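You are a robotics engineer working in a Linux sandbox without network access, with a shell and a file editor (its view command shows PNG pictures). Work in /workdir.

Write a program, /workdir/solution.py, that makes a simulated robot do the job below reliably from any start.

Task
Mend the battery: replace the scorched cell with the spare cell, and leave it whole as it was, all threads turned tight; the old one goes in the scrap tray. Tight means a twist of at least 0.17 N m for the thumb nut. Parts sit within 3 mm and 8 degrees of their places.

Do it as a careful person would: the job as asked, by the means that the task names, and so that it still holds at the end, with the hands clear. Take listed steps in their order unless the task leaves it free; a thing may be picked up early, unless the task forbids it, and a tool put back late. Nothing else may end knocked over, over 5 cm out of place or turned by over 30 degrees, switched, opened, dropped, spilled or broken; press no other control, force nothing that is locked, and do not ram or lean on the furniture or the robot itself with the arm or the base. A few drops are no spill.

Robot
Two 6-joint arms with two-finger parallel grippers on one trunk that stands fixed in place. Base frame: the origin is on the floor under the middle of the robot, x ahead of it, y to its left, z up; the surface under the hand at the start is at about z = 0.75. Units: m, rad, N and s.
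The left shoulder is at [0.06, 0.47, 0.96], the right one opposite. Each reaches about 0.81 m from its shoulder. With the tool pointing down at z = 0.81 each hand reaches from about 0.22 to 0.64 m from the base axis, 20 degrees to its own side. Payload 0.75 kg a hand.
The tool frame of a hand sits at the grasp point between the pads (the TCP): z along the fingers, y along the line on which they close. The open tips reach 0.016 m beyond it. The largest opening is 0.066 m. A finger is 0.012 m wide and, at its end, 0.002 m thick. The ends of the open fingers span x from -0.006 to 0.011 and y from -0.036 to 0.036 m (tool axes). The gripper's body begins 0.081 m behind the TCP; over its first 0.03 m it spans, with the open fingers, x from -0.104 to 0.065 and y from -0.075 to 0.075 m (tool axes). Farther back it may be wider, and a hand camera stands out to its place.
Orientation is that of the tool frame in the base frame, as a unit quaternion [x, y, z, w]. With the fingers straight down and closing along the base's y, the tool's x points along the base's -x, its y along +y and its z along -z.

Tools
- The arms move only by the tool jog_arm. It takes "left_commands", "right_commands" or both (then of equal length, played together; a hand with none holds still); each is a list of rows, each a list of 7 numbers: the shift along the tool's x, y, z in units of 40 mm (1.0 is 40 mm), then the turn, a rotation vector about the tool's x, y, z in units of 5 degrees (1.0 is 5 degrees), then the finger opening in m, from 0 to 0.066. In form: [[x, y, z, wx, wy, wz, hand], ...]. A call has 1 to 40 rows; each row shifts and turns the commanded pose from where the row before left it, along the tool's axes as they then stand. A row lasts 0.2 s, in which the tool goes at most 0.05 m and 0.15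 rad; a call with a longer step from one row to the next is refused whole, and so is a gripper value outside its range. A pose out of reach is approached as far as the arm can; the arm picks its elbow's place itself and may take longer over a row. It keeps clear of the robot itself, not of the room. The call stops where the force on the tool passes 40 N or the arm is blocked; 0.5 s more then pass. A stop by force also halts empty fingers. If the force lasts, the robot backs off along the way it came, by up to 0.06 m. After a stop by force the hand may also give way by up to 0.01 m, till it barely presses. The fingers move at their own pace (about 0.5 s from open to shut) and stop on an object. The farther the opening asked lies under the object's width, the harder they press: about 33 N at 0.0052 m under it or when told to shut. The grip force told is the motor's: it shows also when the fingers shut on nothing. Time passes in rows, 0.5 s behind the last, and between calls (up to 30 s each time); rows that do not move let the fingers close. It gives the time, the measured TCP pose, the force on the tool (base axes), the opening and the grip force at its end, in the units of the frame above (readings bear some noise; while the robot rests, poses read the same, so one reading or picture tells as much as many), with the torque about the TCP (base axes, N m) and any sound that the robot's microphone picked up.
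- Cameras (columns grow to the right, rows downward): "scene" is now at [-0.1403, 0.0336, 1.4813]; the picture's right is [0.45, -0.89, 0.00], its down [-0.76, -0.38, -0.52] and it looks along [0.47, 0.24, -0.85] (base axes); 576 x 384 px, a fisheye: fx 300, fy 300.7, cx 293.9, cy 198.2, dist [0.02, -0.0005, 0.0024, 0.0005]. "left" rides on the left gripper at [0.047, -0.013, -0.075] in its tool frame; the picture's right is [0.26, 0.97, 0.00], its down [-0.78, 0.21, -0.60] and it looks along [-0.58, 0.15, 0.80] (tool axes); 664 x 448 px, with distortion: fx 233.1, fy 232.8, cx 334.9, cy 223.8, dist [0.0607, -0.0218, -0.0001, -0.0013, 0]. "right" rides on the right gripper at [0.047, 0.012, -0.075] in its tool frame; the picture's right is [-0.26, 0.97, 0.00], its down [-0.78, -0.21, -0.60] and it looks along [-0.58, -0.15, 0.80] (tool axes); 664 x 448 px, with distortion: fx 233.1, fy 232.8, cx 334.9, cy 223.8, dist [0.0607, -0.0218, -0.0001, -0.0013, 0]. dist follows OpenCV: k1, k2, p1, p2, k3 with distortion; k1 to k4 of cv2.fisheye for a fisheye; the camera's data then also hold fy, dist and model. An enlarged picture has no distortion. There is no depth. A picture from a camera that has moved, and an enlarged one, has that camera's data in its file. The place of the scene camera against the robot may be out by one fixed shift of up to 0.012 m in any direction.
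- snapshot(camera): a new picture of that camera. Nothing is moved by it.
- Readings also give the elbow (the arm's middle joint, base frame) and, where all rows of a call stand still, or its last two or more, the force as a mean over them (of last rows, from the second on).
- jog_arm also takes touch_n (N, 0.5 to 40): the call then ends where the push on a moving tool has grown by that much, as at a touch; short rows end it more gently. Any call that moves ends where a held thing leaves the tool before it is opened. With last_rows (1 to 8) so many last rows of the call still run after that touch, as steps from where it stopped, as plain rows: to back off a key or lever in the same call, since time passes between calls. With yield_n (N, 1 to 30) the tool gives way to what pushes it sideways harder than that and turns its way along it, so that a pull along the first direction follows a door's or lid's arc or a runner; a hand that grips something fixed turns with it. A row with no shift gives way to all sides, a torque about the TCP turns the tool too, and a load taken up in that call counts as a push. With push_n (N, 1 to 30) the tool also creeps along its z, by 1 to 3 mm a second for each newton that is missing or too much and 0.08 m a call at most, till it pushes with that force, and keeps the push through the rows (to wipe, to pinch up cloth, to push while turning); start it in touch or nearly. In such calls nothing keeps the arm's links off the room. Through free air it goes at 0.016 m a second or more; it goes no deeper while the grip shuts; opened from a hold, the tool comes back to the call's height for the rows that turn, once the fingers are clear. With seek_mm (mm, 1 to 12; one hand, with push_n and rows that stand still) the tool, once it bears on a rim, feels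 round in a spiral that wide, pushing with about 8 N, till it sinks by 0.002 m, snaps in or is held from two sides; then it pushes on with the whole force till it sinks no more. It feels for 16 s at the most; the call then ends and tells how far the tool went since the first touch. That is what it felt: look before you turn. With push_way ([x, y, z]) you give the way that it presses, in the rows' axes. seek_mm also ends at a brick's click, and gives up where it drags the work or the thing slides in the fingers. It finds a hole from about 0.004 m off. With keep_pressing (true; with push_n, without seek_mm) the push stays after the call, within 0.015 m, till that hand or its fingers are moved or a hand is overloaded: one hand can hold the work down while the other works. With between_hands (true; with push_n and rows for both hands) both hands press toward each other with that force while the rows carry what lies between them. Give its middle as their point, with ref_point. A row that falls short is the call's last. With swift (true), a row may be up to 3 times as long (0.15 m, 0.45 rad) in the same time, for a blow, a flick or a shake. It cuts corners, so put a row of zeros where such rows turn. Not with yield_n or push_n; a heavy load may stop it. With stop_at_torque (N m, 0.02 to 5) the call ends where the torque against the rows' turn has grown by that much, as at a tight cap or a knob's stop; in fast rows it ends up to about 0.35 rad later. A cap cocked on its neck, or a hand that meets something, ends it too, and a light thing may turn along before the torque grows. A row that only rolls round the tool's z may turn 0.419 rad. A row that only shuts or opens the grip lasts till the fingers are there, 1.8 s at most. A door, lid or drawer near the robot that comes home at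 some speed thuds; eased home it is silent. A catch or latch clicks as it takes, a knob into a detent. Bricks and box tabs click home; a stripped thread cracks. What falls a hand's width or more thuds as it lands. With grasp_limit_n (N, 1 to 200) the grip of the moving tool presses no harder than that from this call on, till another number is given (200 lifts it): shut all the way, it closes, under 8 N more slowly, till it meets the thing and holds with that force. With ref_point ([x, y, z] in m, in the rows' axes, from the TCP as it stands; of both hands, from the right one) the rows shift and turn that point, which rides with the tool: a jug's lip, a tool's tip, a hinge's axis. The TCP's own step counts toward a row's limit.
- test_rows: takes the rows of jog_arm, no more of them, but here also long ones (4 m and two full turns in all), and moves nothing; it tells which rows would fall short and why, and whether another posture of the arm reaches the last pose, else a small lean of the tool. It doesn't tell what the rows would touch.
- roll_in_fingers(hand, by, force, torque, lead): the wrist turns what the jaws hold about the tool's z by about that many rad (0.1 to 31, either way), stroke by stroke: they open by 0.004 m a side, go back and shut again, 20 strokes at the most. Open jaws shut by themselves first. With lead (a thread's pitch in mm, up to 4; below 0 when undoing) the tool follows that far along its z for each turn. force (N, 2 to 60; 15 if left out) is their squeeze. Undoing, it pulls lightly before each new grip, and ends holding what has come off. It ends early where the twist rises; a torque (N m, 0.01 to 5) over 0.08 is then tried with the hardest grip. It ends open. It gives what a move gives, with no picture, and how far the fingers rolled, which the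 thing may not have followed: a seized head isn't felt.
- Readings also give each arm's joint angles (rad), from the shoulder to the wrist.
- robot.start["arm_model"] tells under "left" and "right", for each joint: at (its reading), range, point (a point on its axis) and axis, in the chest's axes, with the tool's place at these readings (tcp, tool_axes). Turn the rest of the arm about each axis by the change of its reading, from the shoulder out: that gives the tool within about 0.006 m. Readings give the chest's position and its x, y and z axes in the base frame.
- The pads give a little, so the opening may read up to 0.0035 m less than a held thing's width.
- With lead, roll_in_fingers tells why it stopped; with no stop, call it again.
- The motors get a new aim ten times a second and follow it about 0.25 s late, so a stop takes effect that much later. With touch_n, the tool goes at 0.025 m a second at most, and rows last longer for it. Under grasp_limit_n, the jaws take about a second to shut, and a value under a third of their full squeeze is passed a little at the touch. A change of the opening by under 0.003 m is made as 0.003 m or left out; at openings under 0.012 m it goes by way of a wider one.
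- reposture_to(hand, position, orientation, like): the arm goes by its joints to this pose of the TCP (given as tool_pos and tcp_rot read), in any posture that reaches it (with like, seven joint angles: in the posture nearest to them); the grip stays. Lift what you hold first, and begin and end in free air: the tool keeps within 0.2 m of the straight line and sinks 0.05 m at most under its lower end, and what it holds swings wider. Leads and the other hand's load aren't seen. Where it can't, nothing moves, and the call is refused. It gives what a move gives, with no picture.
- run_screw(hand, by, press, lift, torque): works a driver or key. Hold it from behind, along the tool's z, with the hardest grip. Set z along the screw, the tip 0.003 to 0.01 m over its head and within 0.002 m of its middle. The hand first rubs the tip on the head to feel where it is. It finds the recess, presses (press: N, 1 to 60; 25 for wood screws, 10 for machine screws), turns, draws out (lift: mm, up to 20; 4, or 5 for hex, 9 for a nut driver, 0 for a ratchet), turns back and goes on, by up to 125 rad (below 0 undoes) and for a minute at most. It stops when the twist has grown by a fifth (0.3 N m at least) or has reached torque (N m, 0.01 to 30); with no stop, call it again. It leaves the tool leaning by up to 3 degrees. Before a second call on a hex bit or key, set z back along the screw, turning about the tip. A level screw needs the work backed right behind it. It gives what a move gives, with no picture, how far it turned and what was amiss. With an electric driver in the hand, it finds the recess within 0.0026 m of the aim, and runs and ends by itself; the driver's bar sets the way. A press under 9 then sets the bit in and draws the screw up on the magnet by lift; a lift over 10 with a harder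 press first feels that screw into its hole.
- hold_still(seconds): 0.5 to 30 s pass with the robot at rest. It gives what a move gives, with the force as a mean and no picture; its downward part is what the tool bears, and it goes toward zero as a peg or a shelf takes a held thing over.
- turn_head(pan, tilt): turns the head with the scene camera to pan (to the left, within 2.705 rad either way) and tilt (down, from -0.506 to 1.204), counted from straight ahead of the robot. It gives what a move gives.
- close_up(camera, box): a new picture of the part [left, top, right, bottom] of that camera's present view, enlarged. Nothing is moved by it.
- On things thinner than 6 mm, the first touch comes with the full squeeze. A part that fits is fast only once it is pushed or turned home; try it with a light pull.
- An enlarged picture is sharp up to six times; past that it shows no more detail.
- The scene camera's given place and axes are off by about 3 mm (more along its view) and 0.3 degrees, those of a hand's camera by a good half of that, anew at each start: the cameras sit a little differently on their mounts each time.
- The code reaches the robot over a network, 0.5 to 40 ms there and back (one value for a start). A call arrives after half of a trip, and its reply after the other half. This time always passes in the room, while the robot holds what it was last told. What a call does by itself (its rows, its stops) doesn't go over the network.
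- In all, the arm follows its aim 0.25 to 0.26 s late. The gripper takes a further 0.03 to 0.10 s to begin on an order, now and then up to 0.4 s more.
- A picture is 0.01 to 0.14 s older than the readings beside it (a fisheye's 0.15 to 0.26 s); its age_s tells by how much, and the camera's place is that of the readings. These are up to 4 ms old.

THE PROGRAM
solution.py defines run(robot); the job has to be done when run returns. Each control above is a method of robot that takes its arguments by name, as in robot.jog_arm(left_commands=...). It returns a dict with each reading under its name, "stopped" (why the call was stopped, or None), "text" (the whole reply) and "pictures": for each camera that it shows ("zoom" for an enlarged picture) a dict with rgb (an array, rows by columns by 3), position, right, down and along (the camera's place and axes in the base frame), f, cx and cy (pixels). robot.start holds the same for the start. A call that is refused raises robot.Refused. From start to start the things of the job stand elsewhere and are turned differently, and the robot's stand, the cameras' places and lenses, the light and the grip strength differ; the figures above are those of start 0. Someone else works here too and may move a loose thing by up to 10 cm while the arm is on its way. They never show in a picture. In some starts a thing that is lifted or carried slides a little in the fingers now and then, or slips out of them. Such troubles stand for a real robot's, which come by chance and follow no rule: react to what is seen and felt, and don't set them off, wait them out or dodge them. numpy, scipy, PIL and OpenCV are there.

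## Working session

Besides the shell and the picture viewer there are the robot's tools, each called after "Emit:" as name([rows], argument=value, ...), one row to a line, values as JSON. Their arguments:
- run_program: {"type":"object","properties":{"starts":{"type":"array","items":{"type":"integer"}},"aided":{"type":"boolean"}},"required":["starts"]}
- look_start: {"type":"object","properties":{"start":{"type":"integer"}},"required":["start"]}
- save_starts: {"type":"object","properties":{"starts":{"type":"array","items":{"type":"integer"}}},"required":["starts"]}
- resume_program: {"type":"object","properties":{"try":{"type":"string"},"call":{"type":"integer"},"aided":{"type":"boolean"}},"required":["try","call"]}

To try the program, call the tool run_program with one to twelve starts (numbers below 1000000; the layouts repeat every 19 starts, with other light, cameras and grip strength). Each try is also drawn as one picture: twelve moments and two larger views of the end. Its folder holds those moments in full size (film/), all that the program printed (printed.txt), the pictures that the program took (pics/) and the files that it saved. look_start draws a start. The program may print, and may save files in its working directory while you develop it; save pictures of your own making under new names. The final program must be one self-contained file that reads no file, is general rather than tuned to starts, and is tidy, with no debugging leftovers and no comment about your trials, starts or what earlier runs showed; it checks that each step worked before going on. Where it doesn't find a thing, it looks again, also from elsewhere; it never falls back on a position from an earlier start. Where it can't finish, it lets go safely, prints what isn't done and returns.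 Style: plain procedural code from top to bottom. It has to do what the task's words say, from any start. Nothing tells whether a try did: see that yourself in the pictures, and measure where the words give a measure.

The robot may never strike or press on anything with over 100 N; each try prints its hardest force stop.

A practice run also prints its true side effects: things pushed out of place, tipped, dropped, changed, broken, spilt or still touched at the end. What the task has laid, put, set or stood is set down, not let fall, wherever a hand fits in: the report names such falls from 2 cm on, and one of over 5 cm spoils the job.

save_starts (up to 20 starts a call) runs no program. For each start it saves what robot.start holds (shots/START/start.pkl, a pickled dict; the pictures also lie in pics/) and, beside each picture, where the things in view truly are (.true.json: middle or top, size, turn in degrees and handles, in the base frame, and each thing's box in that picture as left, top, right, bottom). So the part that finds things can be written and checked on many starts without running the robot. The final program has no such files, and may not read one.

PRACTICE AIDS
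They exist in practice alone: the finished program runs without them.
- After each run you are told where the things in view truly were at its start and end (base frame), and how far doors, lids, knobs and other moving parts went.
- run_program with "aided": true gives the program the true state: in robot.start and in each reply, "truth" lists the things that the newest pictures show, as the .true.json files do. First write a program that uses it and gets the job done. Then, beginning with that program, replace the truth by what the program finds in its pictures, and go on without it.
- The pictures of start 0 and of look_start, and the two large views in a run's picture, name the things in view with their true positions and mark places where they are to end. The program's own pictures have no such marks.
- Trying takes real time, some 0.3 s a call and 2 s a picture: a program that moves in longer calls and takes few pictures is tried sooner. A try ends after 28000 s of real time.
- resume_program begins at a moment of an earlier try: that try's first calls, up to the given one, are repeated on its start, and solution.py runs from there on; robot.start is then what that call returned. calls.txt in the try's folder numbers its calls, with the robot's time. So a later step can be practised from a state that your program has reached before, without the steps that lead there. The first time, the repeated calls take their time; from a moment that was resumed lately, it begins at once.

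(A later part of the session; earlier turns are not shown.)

View /workdir/pics/m.png

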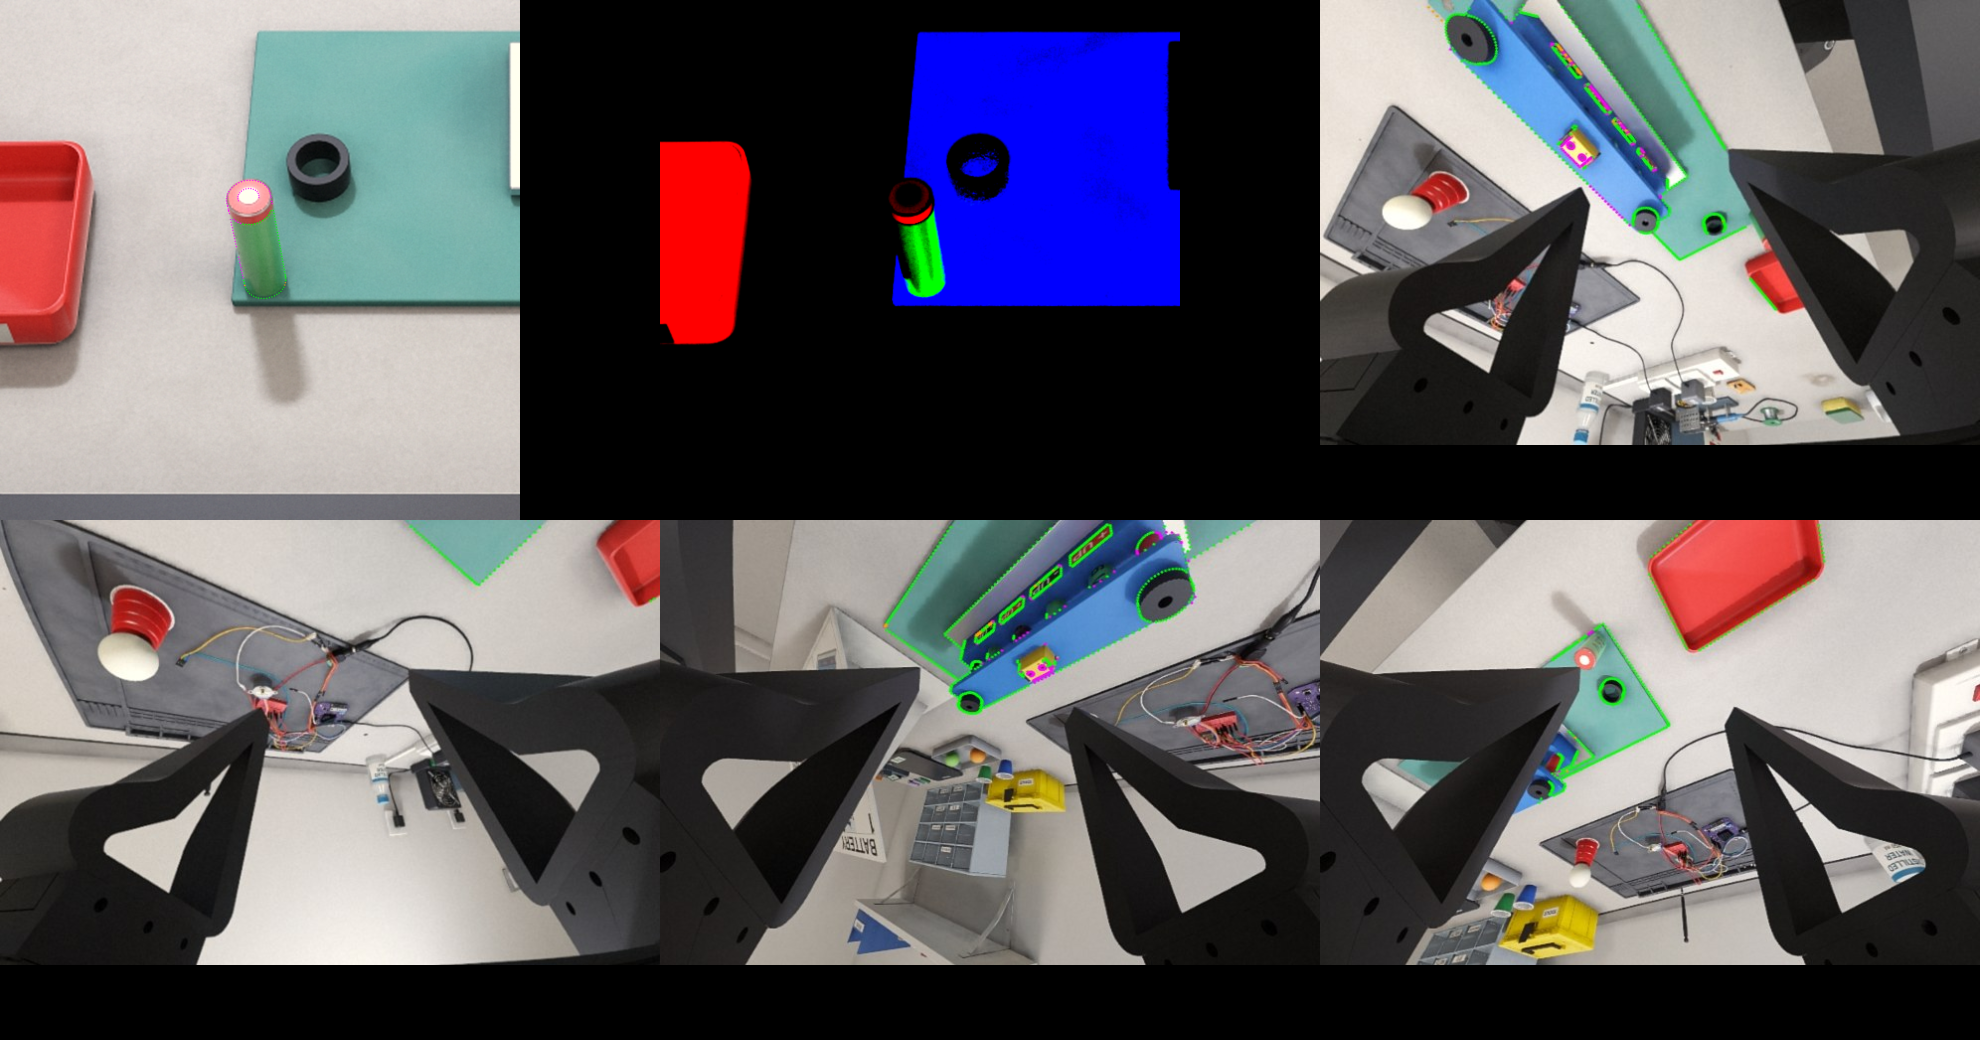

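```bash
cd /workdir && wc -l src/*.py && cat src/a_base.py src/b_shapes.py src/c_fit.py
```

```text
  107 src/a_base.py
   70 src/b_shapes.py
  232 src/c_fit.py
  157 src/d_arm.py
  114 src/e_room.py
  172 src/f_see.py
  203 src/g_survey.py
  129 src/h_plan.py
  154 src/i_handle.py
  113 src/j_nuts.py
  128 src/k_job.py
 1579 total
"""Mends the battery pack: swaps its scorched cell for the spare one and closes the pack again.

The program keeps a model of the things (WORLD) and lays it over the pictures, edge on edge.
That tells where each thing is, and where a hand truly is, which its readings only roughly do.
"""
from itertools import chain

import cv2
import numpy as np
from scipy.spatial.transform import Rotation

A = np.array
MM = 0.001
DEG = np.pi / 180
UP = A([0.0, 0.0, 1.0])

WORLD = {}  # name -> pose "T", "shape" and, if it rides on another thing or a hand, "on"
ARMS = {}  # side -> commanded pose and opening, and what is known of that arm's errors
NOW = {}  # the robot and its latest readings


class Mishap(Exception):
    """A step did not go as planned, so the things have to be looked at anew."""


# ---------------------------------------------------------------- poses

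def unit(v):
    return v / np.maximum(np.linalg.norm(v, axis=-1, keepdims=True), 1e-12)


def turn(vector):
    return Rotation.from_rotvec(np.asarray(vector, float)).as_matrix()


def turn_of(R):
    return Rotation.from_matrix(R).as_rotvec()


def about_y(angle):
    return A([[np.cos(angle), 0, np.sin(angle)], [0, 1, 0], [-np.sin(angle), 0, np.cos(angle)]])


def about_z(angle):
    return A([[np.cos(angle), -np.sin(angle), 0], [np.sin(angle), np.cos(angle), 0], [0, 0, 1]])


def pose(p=(0, 0, 0), R=np.eye(3)):
    T = np.eye(4)
    T[:3, :3], T[:3, 3] = R, p
    return T


NOWHERE = pose([0, 0, 9])


def inv(T):
    return pose(-T[:3, :3].T @ T[:3, 3], T[:3, :3].T)


def carry(T, X):
    return np.asarray(X, float) @ T[:3, :3].T + T[:3, 3]


def nudge(T, d):
    """T shifted by d[:3] and turned about its own origin by d[3:], both in base axes."""
    return pose(T[:3, 3] + d[:3], turn(d[3:]) @ T[:3, :3])


def between(T0, T1):
    return np.r_[T1[:3, 3] - T0[:3, 3], turn_of(T1[:3, :3] @ T0[:3, :3].T)]


def above(T, height):
    return pose(T[:3, 3] + height * UP, T[:3, :3])


def heading(v):
    return np.arctan2(v[1], v[0])


def at(name):
    return WORLD[name]["T"]


def family(name):
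    """The thing and all that it rides on."""
    return [name] + (family(WORLD[name]["on"]) if WORLD[name].get("on") else [])


def riders(name):
    return [other for other in WORLD if name in family(other)]


def load(side):
    return [name for name in WORLD if WORLD[name].get("on") == side]


def place(name, T):
    """Gives a thing a new pose in the model, and takes along what rides on it."""
    shift = T @ inv(at(name))
    for other in riders(name):
        moved = shift @ at(other)
        u, _, v = np.linalg.svd(moved[:3, :3])
        WORLD[other]["T"] = pose(moved[:3, 3], u @ v)


# ---------------------------------------------------------------- shapes of the things (mm)

def prism(colour, hx, hy, z0, z1, r=0.0, x=0.0, y=0.0, edges="tbs"):
    """An upright block with rounded corners. edges: whether its top, bottom and sides are sought."""
    steps = 8 if r >= 3 else 4 if r else 0
    ring = []
    for k, (sx, sy) in enumerate([(1, 1), (-1, 1), (-1, -1), (1, -1)]):
        for a in np.linspace(0, np.pi / 2, steps + 1) + k * np.pi / 2:
            ring.append([x + sx * (hx - r) + r * np.cos(a), y + sy * (hy - r) + r * np.sin(a)])
    ring = A(ring) * MM
    ring = ring[np.linalg.norm(np.roll(ring, -1, 0) - ring, axis=1) > 1e-6]
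    side = np.roll(ring, -1, 0) - ring
    length = np.linalg.norm(side, axis=1)
    along = np.c_[unit(side), np.zeros(len(ring))]
    normals = np.r_[np.cross(along, UP), [UP, -UP]]
    ends = np.cumsum(length)
    count = int(ends[-1] / np.clip(ends[-1] / 48, 1 * MM, 4 * MM))
    way = (np.arange(count) + 0.5) * ends[-1] / count
    k = np.searchsorted(ends, way)
    rim = ring[k] + along[k, :2] * (way - ends[k] + length[k])[:, None]
    levels = [z for z, name in ((z1, "t"), (z0, "b")) if name in edges]
    return dict(colour=colour, ring=ring, normals=normals, z=(z0 * MM, z1 * MM), r=r * MM, sides="s" in edges,
                limits=np.r_[np.sum(normals[:-2, :2] * ring, 1), z1 * MM, -z0 * MM],
                middle=A([x, y, (z0 + z1) / 2]) * MM, half=A([hx, hy, (z1 - z0) / 2]) * MM,
                points=np.concatenate([np.zeros((0, 3))] + [np.c_[rim, np.full(count, z * MM)] for z in levels]),
                tangents=np.tile(along[k], (len(levels), 1)))


def disc(colour, r, z0, z1, x=0.0, y=0.0, edges="tbs"):
    return prism(colour, r, r, z0, z1, r, x, y, edges)


TABLE_TOP, MAT_TOP = 0.75, 0.756
SLOTS = (57, 19, -19, -57)
POSTS = (88, -88)
CELLS = ("first cell", "second cell", "third cell", "fourth cell")
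NUTS = {"nut on the red post": POSTS[0], "nut on the black post": POSTS[1]}
SLOT_FLOOR, SLOT_TOP, POST_TOP, COVER_TOP, STUD_TOP = 9.7, 37.9, 75, 85, 91
CELL_LENGTH, CELL_RADIUS = 65, 9

MAT = [prism("teal", 74.8, 199.8, -6, 0, 2), disc("black", 14, 0, 14, -10, 165),
       disc("hole", 10, 14, 14.05, -10, 165, edges="")]
# The sides of the holder's steel plate mirror the mat.
HOLDER = [prism("teal", 41.4, 109.4, 0, 7.6, edges=""), prism("any", 41.4, 109.4, 7.6, 7.7, edges="t"),
          prism("blue", 20, 97.9, 7.7, SLOT_TOP, 3, edges="ts"),
          disc("red", 6.9, SLOT_TOP, POST_TOP, y=POSTS[0]), disc("black", 6.9, SLOT_TOP, POST_TOP, y=POSTS[1])]
HOLDER += [disc("hole", 3, POST_TOP, STUD_TOP, y=y, edges="") for y in POSTS]
HOLDER += [prism(("red", "black")[k % 2], 0.05, 15, 18, 33.8, x=-20.05, y=y) for k, y in enumerate(SLOTS)]
HOLDER += [disc("black", 9.7, SLOT_TOP, SLOT_TOP + 0.05, y=y, edges="t") for y in SLOTS]
BOARD = [prism("green", 15, 98, 0, 2), prism("yellow", 7.9, 12.7, 2, 22.1)]
BOARD += [disc("any", 2.6, 22.1, 22.15, y=y, edges="t") for y in (6, -6)]
BOARD += [prism("any", 7, 1.25, 22.1, 22.15, y=y, edges="t") for y in (11.6, -11.6)]
COVER = [prism("blue", 21.9, 100.8, 0.2, 7.9, 4), prism("black", 9.5, 14.6, 7.9, 7.95, edges="t")]
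NUT = [disc("black", 8.5, 0, 4), disc("black", 12.36, 4, 12.9)]
TRAY = [prism("red", 62, 42, 0, 4, 6, edges="")]
TRAY += [prism("red", 58, 1.5, 4, 28, y=y, edges="t") for y in (43.5, -43.5)]
TRAY += [prism("red", 1.5, 38, 4, 28, x=x, edges="t") for x in (63.5, -63.5)]
TRAY += [disc("hole", 6, 4, 28, x, y, edges="") for x in (59, -59) for y in (39, -39)]
# What the hands keep out of, seen from the mat: the leaflet beyond its end and the bench gear behind it.
SURROUNDINGS = [prism("any", 160, 250, -6, 270, x=10, y=-469), prism("any", 150, 700, -6, 90, x=350)]
PLATFORM = [prism("any", 200, 700, 0, 835, x=-22)]  # the robot's own, in the base frame


def cell_shape(scorched=False):
    """A cell about its middle, with its plus end towards z."""
    body, band, button = ("brown", "brown", "white") if scorched else ("green", "red", "any")
    return [disc(body, CELL_RADIUS, -32.3, 25.7), disc(band, CELL_RADIUS, 25.7, 31.6),
            disc(button, 4.3, 31.6, 32.4, edges="t"), disc("any", CELL_RADIUS - 0.1, -32.4, -32.3, edges="")]


# ---------------------------------------------------------------- laying the model over a picture

COLOURS = ["any", "blue", "teal", "green", "yellow", "red", "black", "brown", "white"]


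def ramp(v, low, high):
    return np.clip((v - low) / (high - low), 0, 1)


def colour_maps(rgb):
    """How much each pixel looks like each of COLOURS, from 0 to 1."""
    hue, sat, val = cv2.split(cv2.cvtColor(rgb / np.float32(255), cv2.COLOR_RGB2HSV))
    sat = sat * val / (val + 0.04)

    def near(middle, full, none):
        return ramp(np.abs((hue - middle + 180) % 360 - 180), none, full)

    black = ramp(val, 0.42, 0.3) * ramp(sat * val, 0.13, 0.07)
    return np.stack([0 * hue,
                     near(217, 16, 28) * ramp(sat, 0.35, 0.55),
                     near(167, 13, 22) * ramp(sat, 0.17, 0.28),
                     near(126, 22, 34) * ramp(sat, 0.25, 0.4),
                     near(52, 12, 22) * ramp(sat, 0.4, 0.6),
                     near(2, 14, 26) * ramp(sat, 0.3, 0.5) * ramp(val, 0.12, 0.22),
                     black,
                     np.maximum(black, near(29, 9, 16) * ramp(sat, 0.14, 0.24) * ramp(val, 0.7, 0.6)),
                     ramp(val, 0.35, 0.5) * ramp(sat, 0.3, 0.18)], -1)


def pixels(view, C):
    """Pixels of points given in the camera's frame."""
    depth = np.maximum(C[..., 2], 1e-4)
    x, y = C[..., 0] / depth, C[..., 1] / depth
    r2 = x * x + y * y
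    if view.get("model") == "fisheye":
        r = np.sqrt(r2) + 1e-12
        a = np.arctan(r)
        s = a * (1 + sum(k * a ** (2 * i + 2) for i, k in enumerate(view["dist"]))) / r
        x, y = x * s, y * s
    elif view.get("model") == "radial":
        k1, k2, p1, p2, k3 = view["dist"]
        r2 = np.minimum(r2, 3.3)
        s = 1 + k1 * r2 + k2 * r2 ** 2 + k3 * r2 ** 3
        x, y = x * s + 2 * p1 * x * y + p2 * (r2 + 2 * x * x), y * s + p1 * (r2 + 2 * y * y) + 2 * p2 * x * y
    return np.stack([view["f"] * x + view["cx"], view.get("fy", view["f"]) * y + view["cy"]], -1)


def camera_pose(view):
    return at(view["node"]) @ view["mount"]


def project(view, X):
    return pixels(view, carry(inv(camera_pose(view)), X))


def cast(names, eye, rays):
    """What the rays meet first: its distance, its colour and its number among all pieces."""
    depth = np.full(len(rays), 9.0)
    colour = np.zeros(len(rays), int)
    which = np.full(len(rays), -1)
    number = -1
    for name in names:
        back = inv(at(name))
        o, d = carry(back, eye), rays @ back[:3, :3].T
        for piece in WORLD[name]["shape"]:
            number += 1
            to = piece["middle"] - o
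            near = np.flatnonzero(to @ to - (d @ to) ** 2 < piece["half"] @ piece["half"])
            slope = d[near] @ piece["normals"].T + 1e-12
            s = (piece["limits"] - piece["normals"] @ o) / slope
            first = np.where(slope < 0, s, -9).max(1)
            hit = (first < np.where(slope > 0, s, 9).min(1)) & (first > 0) & (first < depth[near])
            depth[near[hit]] = first[hit]
            colour[near[hit]] = COLOURS.index(piece["colour"]) if piece["colour"] in COLOURS else -1
            which[near[hit]] = number
    return depth, colour, which


def edge_points(view, used):
    """Points on the edges of the used things that this view should show, with the colours beside them."""
    names = [n for n in WORLD if WORLD[n].get("shape")]
    C = camera_pose(view)
    eye = C[:3, 3]
    X, along, owner, own = [np.zeros((0, 3))], [np.zeros((0, 3))], [], []
    number = -1
    for name in names:
        T = at(name)
        o = carry(inv(T), eye)
        for piece in WORLD[name]["shape"]:
            number += 1
            if name not in used:
                continue
            points, tangents = piece["points"], piece["tangents"]
            if piece["sides"]:
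                facing = piece["normals"][:-2] @ o > piece["limits"][:-2]
                z0, z1 = piece["z"]
                count = max(2, int((z1 - z0) / (2 * MM)))
                heights = z0 + (np.arange(count) + 0.5) * (z1 - z0) / count
                for corner in piece["ring"][facing != np.roll(facing, 1)]:
                    points = np.r_[points, np.c_[np.tile(corner, (count, 1)), heights]]
                    tangents = np.r_[tangents, np.tile(UP, (count, 1))]
            X.append(carry(T, points))
            along.append(tangents @ T[:3, :3].T)
            owner += [name] * len(points)
            own += [number] * len(points)
    X, along, owner, own = np.concatenate(X), np.concatenate(along), A(owner), A(own)
    local = carry(inv(C), X)
    u = pixels(view, local)
    height, width = view["rgb"].shape[:2]
    keep = (local[:, 2] > 0.01) & (u.min(1) > 4) & (u[:, 0] < width - 5) & (u[:, 1] < height - 5)
    keep &= np.linalg.norm(np.cross(unit(X - eye), along), axis=1) > 0.2
    if "free" in view:
        keep[keep] = view["free"][u[keep, 1].astype(int), u[keep, 0].astype(int)] > 0
    X, along, owner, own, u = X[keep], along[keep], owner[keep], own[keep], u[keep]
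    far = np.linalg.norm(X - eye, axis=1)
    across = unit(np.cross(X - eye, along))
    scale = np.linalg.norm(project(view, X + 1e-4 * across) - u, axis=1) / 1e-4
    grain = np.maximum(1, scale * 0.3 * MM)
    aside = across * (np.sqrt(grain) / scale)[:, None]
    rays = np.concatenate([unit(X + k * aside - eye) for k in (-2.5, -0.4, 0.4, 2.5)])
    depth, colour, which = (v.reshape(4, -1) for v in cast(names, eye, rays))
    glossy = A([WORLD[name]["kind"] in ("cell", "nut") and view["close"] for name in owner], bool)
    keep = (colour[0] == colour[1]) & (colour[2] == colour[3]) & (colour[1] != colour[2]) & (colour.min(0) >= 0)
    keep &= ((which[1] == own) | (which[2] == own)) & (np.maximum(depth[1], depth[2]) > far - 2 * MM)
    keep &= (which[1] == own) | (depth[1] > far - 2 * MM)
    keep &= (which[2] == own) | (depth[2] > far - 2 * MM)
    return dict(X=X[keep], along=along[keep], across=across[keep], owner=owner[keep], own=own[keep],
                before=colour[1, keep], after=colour[2, keep], grain=grain[keep], glossy=glossy[keep])


def find_edges(view, marks, reach):
    """Looks for each edge point within reach steps across its edge; gives the lines found."""
    X = marks["X"]
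    u = project(view, X)
    t = unit(project(view, X + 1e-4 * marks["along"]) - u)
    n = np.c_[-t[:, 1], t[:, 0]]
    n *= np.sign(np.sum(n * (project(view, X + 1e-4 * marks["across"]) - u), 1))[:, None]
    if not len(X):
        return dict(marks, u=u, n=n, found=np.zeros(0, bool))
    pace = np.sqrt(marks["grain"])[:, None]
    steps = np.arange(-reach - 4, reach + 5)
    grid = u[:, None] + steps[None, :, None] * (pace * n)[:, None]
    strip = sum(cv2.remap(view["rgb"], np.float32(grid + k * (pace * t)[:, None]), None, cv2.INTER_LINEAR,
                          borderMode=cv2.BORDER_REPLICATE) for k in (-1, 0, 1)) / 3
    maps, rows, size = colour_maps(strip), np.arange(len(X)), 2 * reach + 1

    def sides(values):
        return [sum(values[:, k + j:k + j + size] for j in range(3)) / 3 for k in (1, 5)]

    lead = maps[rows, :, marks["before"]] - maps[rows, :, marks["after"]]
    score = np.subtract(*sides(lead)) / ((marks["before"] > 0).astype(float) + (marks["after"] > 0))[:, None]
    # A colour in deep shade passes for black too; there the darker side is the black one.
    black, brown = COLOURS.index("black"), COLOURS.index("brown")
    darker = -np.subtract(*sides(np.log(strip.max(-1) + 10)))
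    for colour, blackness, sign in zip((marks["before"], marks["after"]), sides(maps[..., black]), (1, -1)):
        score = np.maximum(score, np.isin(colour, (black, brown))[:, None] * blackness * 0.9 * np.tanh(4 * sign * darker))
    # The rim of a glossy thing mirrors what lies beyond it; there the sharpest step is the edge.
    level = np.log(strip + 10)
    step = np.linalg.norm(1.5 * (level[:, 5:-3] - level[:, 3:-5]) - 0.5 * (level[:, 7:-1] - level[:, 1:-7]), axis=-1)
    score = np.where(marks["glossy"][:, None], 0.5 * np.maximum(score, 0) + 0.8 * step / (step + 0.06), score)
    best = np.argmax(score - 0.25 * np.abs(steps[4:-4]) / max(reach, 4), 1)
    found = score[rows, best] > 0.5
    for _ in range(2):
        part = strip[rows[:, None], best[:, None] + np.arange(1, 8)]
        first, last = part[:, :2].mean(1), part[:, -2:].mean(1)
        contrast = np.sum((last - first) ** 2, 1) + 1e-6
        share = np.sum((part[:, 1:-1] - first[:, None]) * (last - first)[:, None], 2) / contrast[:, None]
        fine = np.clip(2.5 - share.sum(1), -2, 2)
        shift = best - reach + fine
        best = np.clip(np.round(best + fine).astype(int), 0, size - 1)
    return dict(marks, u=u + shift[:, None] * pace * n, n=n, found=found & (contrast > np.where(marks["glossy"], 5, 10) ** 2))


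def slopes(view, lines, free):
    """How far each edge point misses its line, in grains, and how that changes as the free things move."""
    X = np.zeros((len(lines["owner"]), 3))
    for name in set(lines["owner"]):
        mine = lines["owner"] == name
        X[mine] = carry(at(name), lines["local"][mine])
    u, n = project(view, X), lines["n"] / lines["grain"][:, None]
    miss = np.sum((u - lines["u"]) * n, 1)
    g = np.stack([np.sum((project(view, X + 1e-5 * e) - u) * n, 1) / 1e-5 for e in np.eye(3)], 1)
    J = np.zeros((len(X), 6 * len(free)))
    for k, name in enumerate(free):
        sign = np.isin(lines["owner"], riders(name)) - float(name in family(view["node"]))
        J[:, 6 * k:6 * k + 6] = sign[:, None] * np.c_[g, np.cross(X - at(name)[:3, 3], g)]
    return miss, J


def fit(views, used, free, reaches=(12, 6, 3, 3)):
    """Moves the free things till the edges of the used ones lie where the views show them.

    free gives each one's spread: three in mm and three in degrees, in the axes of what carries it.
    Gives, for each used thing, how many of its edge points were found in place and how many were sought."""
    def carrier(name):
        return at(WORLD[name]["on"]) if WORLD[name].get("on") else np.eye(4)

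    first = {name: inv(carrier(name)) @ at(name) for name in free}
    for reach in reaches:
        every = []
        for view in views:
            lines = find_edges(view, edge_points(view, used), reach)
            lines["local"] = np.zeros_like(lines["X"])
            for name in set(lines["owner"]):
                mine = lines["owner"] == name
                lines["local"][mine] = carry(inv(at(name)), lines["X"][mine])
            every.append(lines)
        for width in np.geomspace(reach, max(reach / 5, 0.7), 5):
            H, b = np.zeros((6 * len(free),) * 2), np.zeros(6 * len(free))
            for view, lines in zip(views, every):
                lines["miss"], J = slopes(view, lines, free)
                w = lines["found"] / (1 + (lines["miss"] / width) ** 2) ** 2 / max(1, width) ** 2
                H += J.T @ (J * w[:, None])
                b -= J.T @ (w * lines["miss"])
            for k, (name, spread) in enumerate(free.items()):
                T0 = carrier(name) @ first[name]
                axes = np.kron(np.eye(2), carrier(name)[:3, :3])
                W = axes @ np.diag((A(spread) * np.repeat([MM, DEG], 3)) ** -2.0) @ axes.T
                H[6 * k:6 * k + 6, 6 * k:6 * k + 6] += W
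                b[6 * k:6 * k + 6] -= W @ between(T0, at(name))
            step = np.linalg.solve(H, b).reshape(-1, 6)
            for name, d in sorted(zip(free, step), key=lambda item: -len(family(item[0]))):
                place(name, nudge(at(name), d))
    tally = {}
    for name in used:
        good = sum(np.sum((l["owner"] == name) & l["found"] & (np.abs(l["miss"]) < 2)) for l in every)
        tally[name] = (int(good), int(sum(np.sum(l["owner"] == name) for l in every)))
    for view, lines in zip(views, every):
        view["lines"] = lines
    return tally
```

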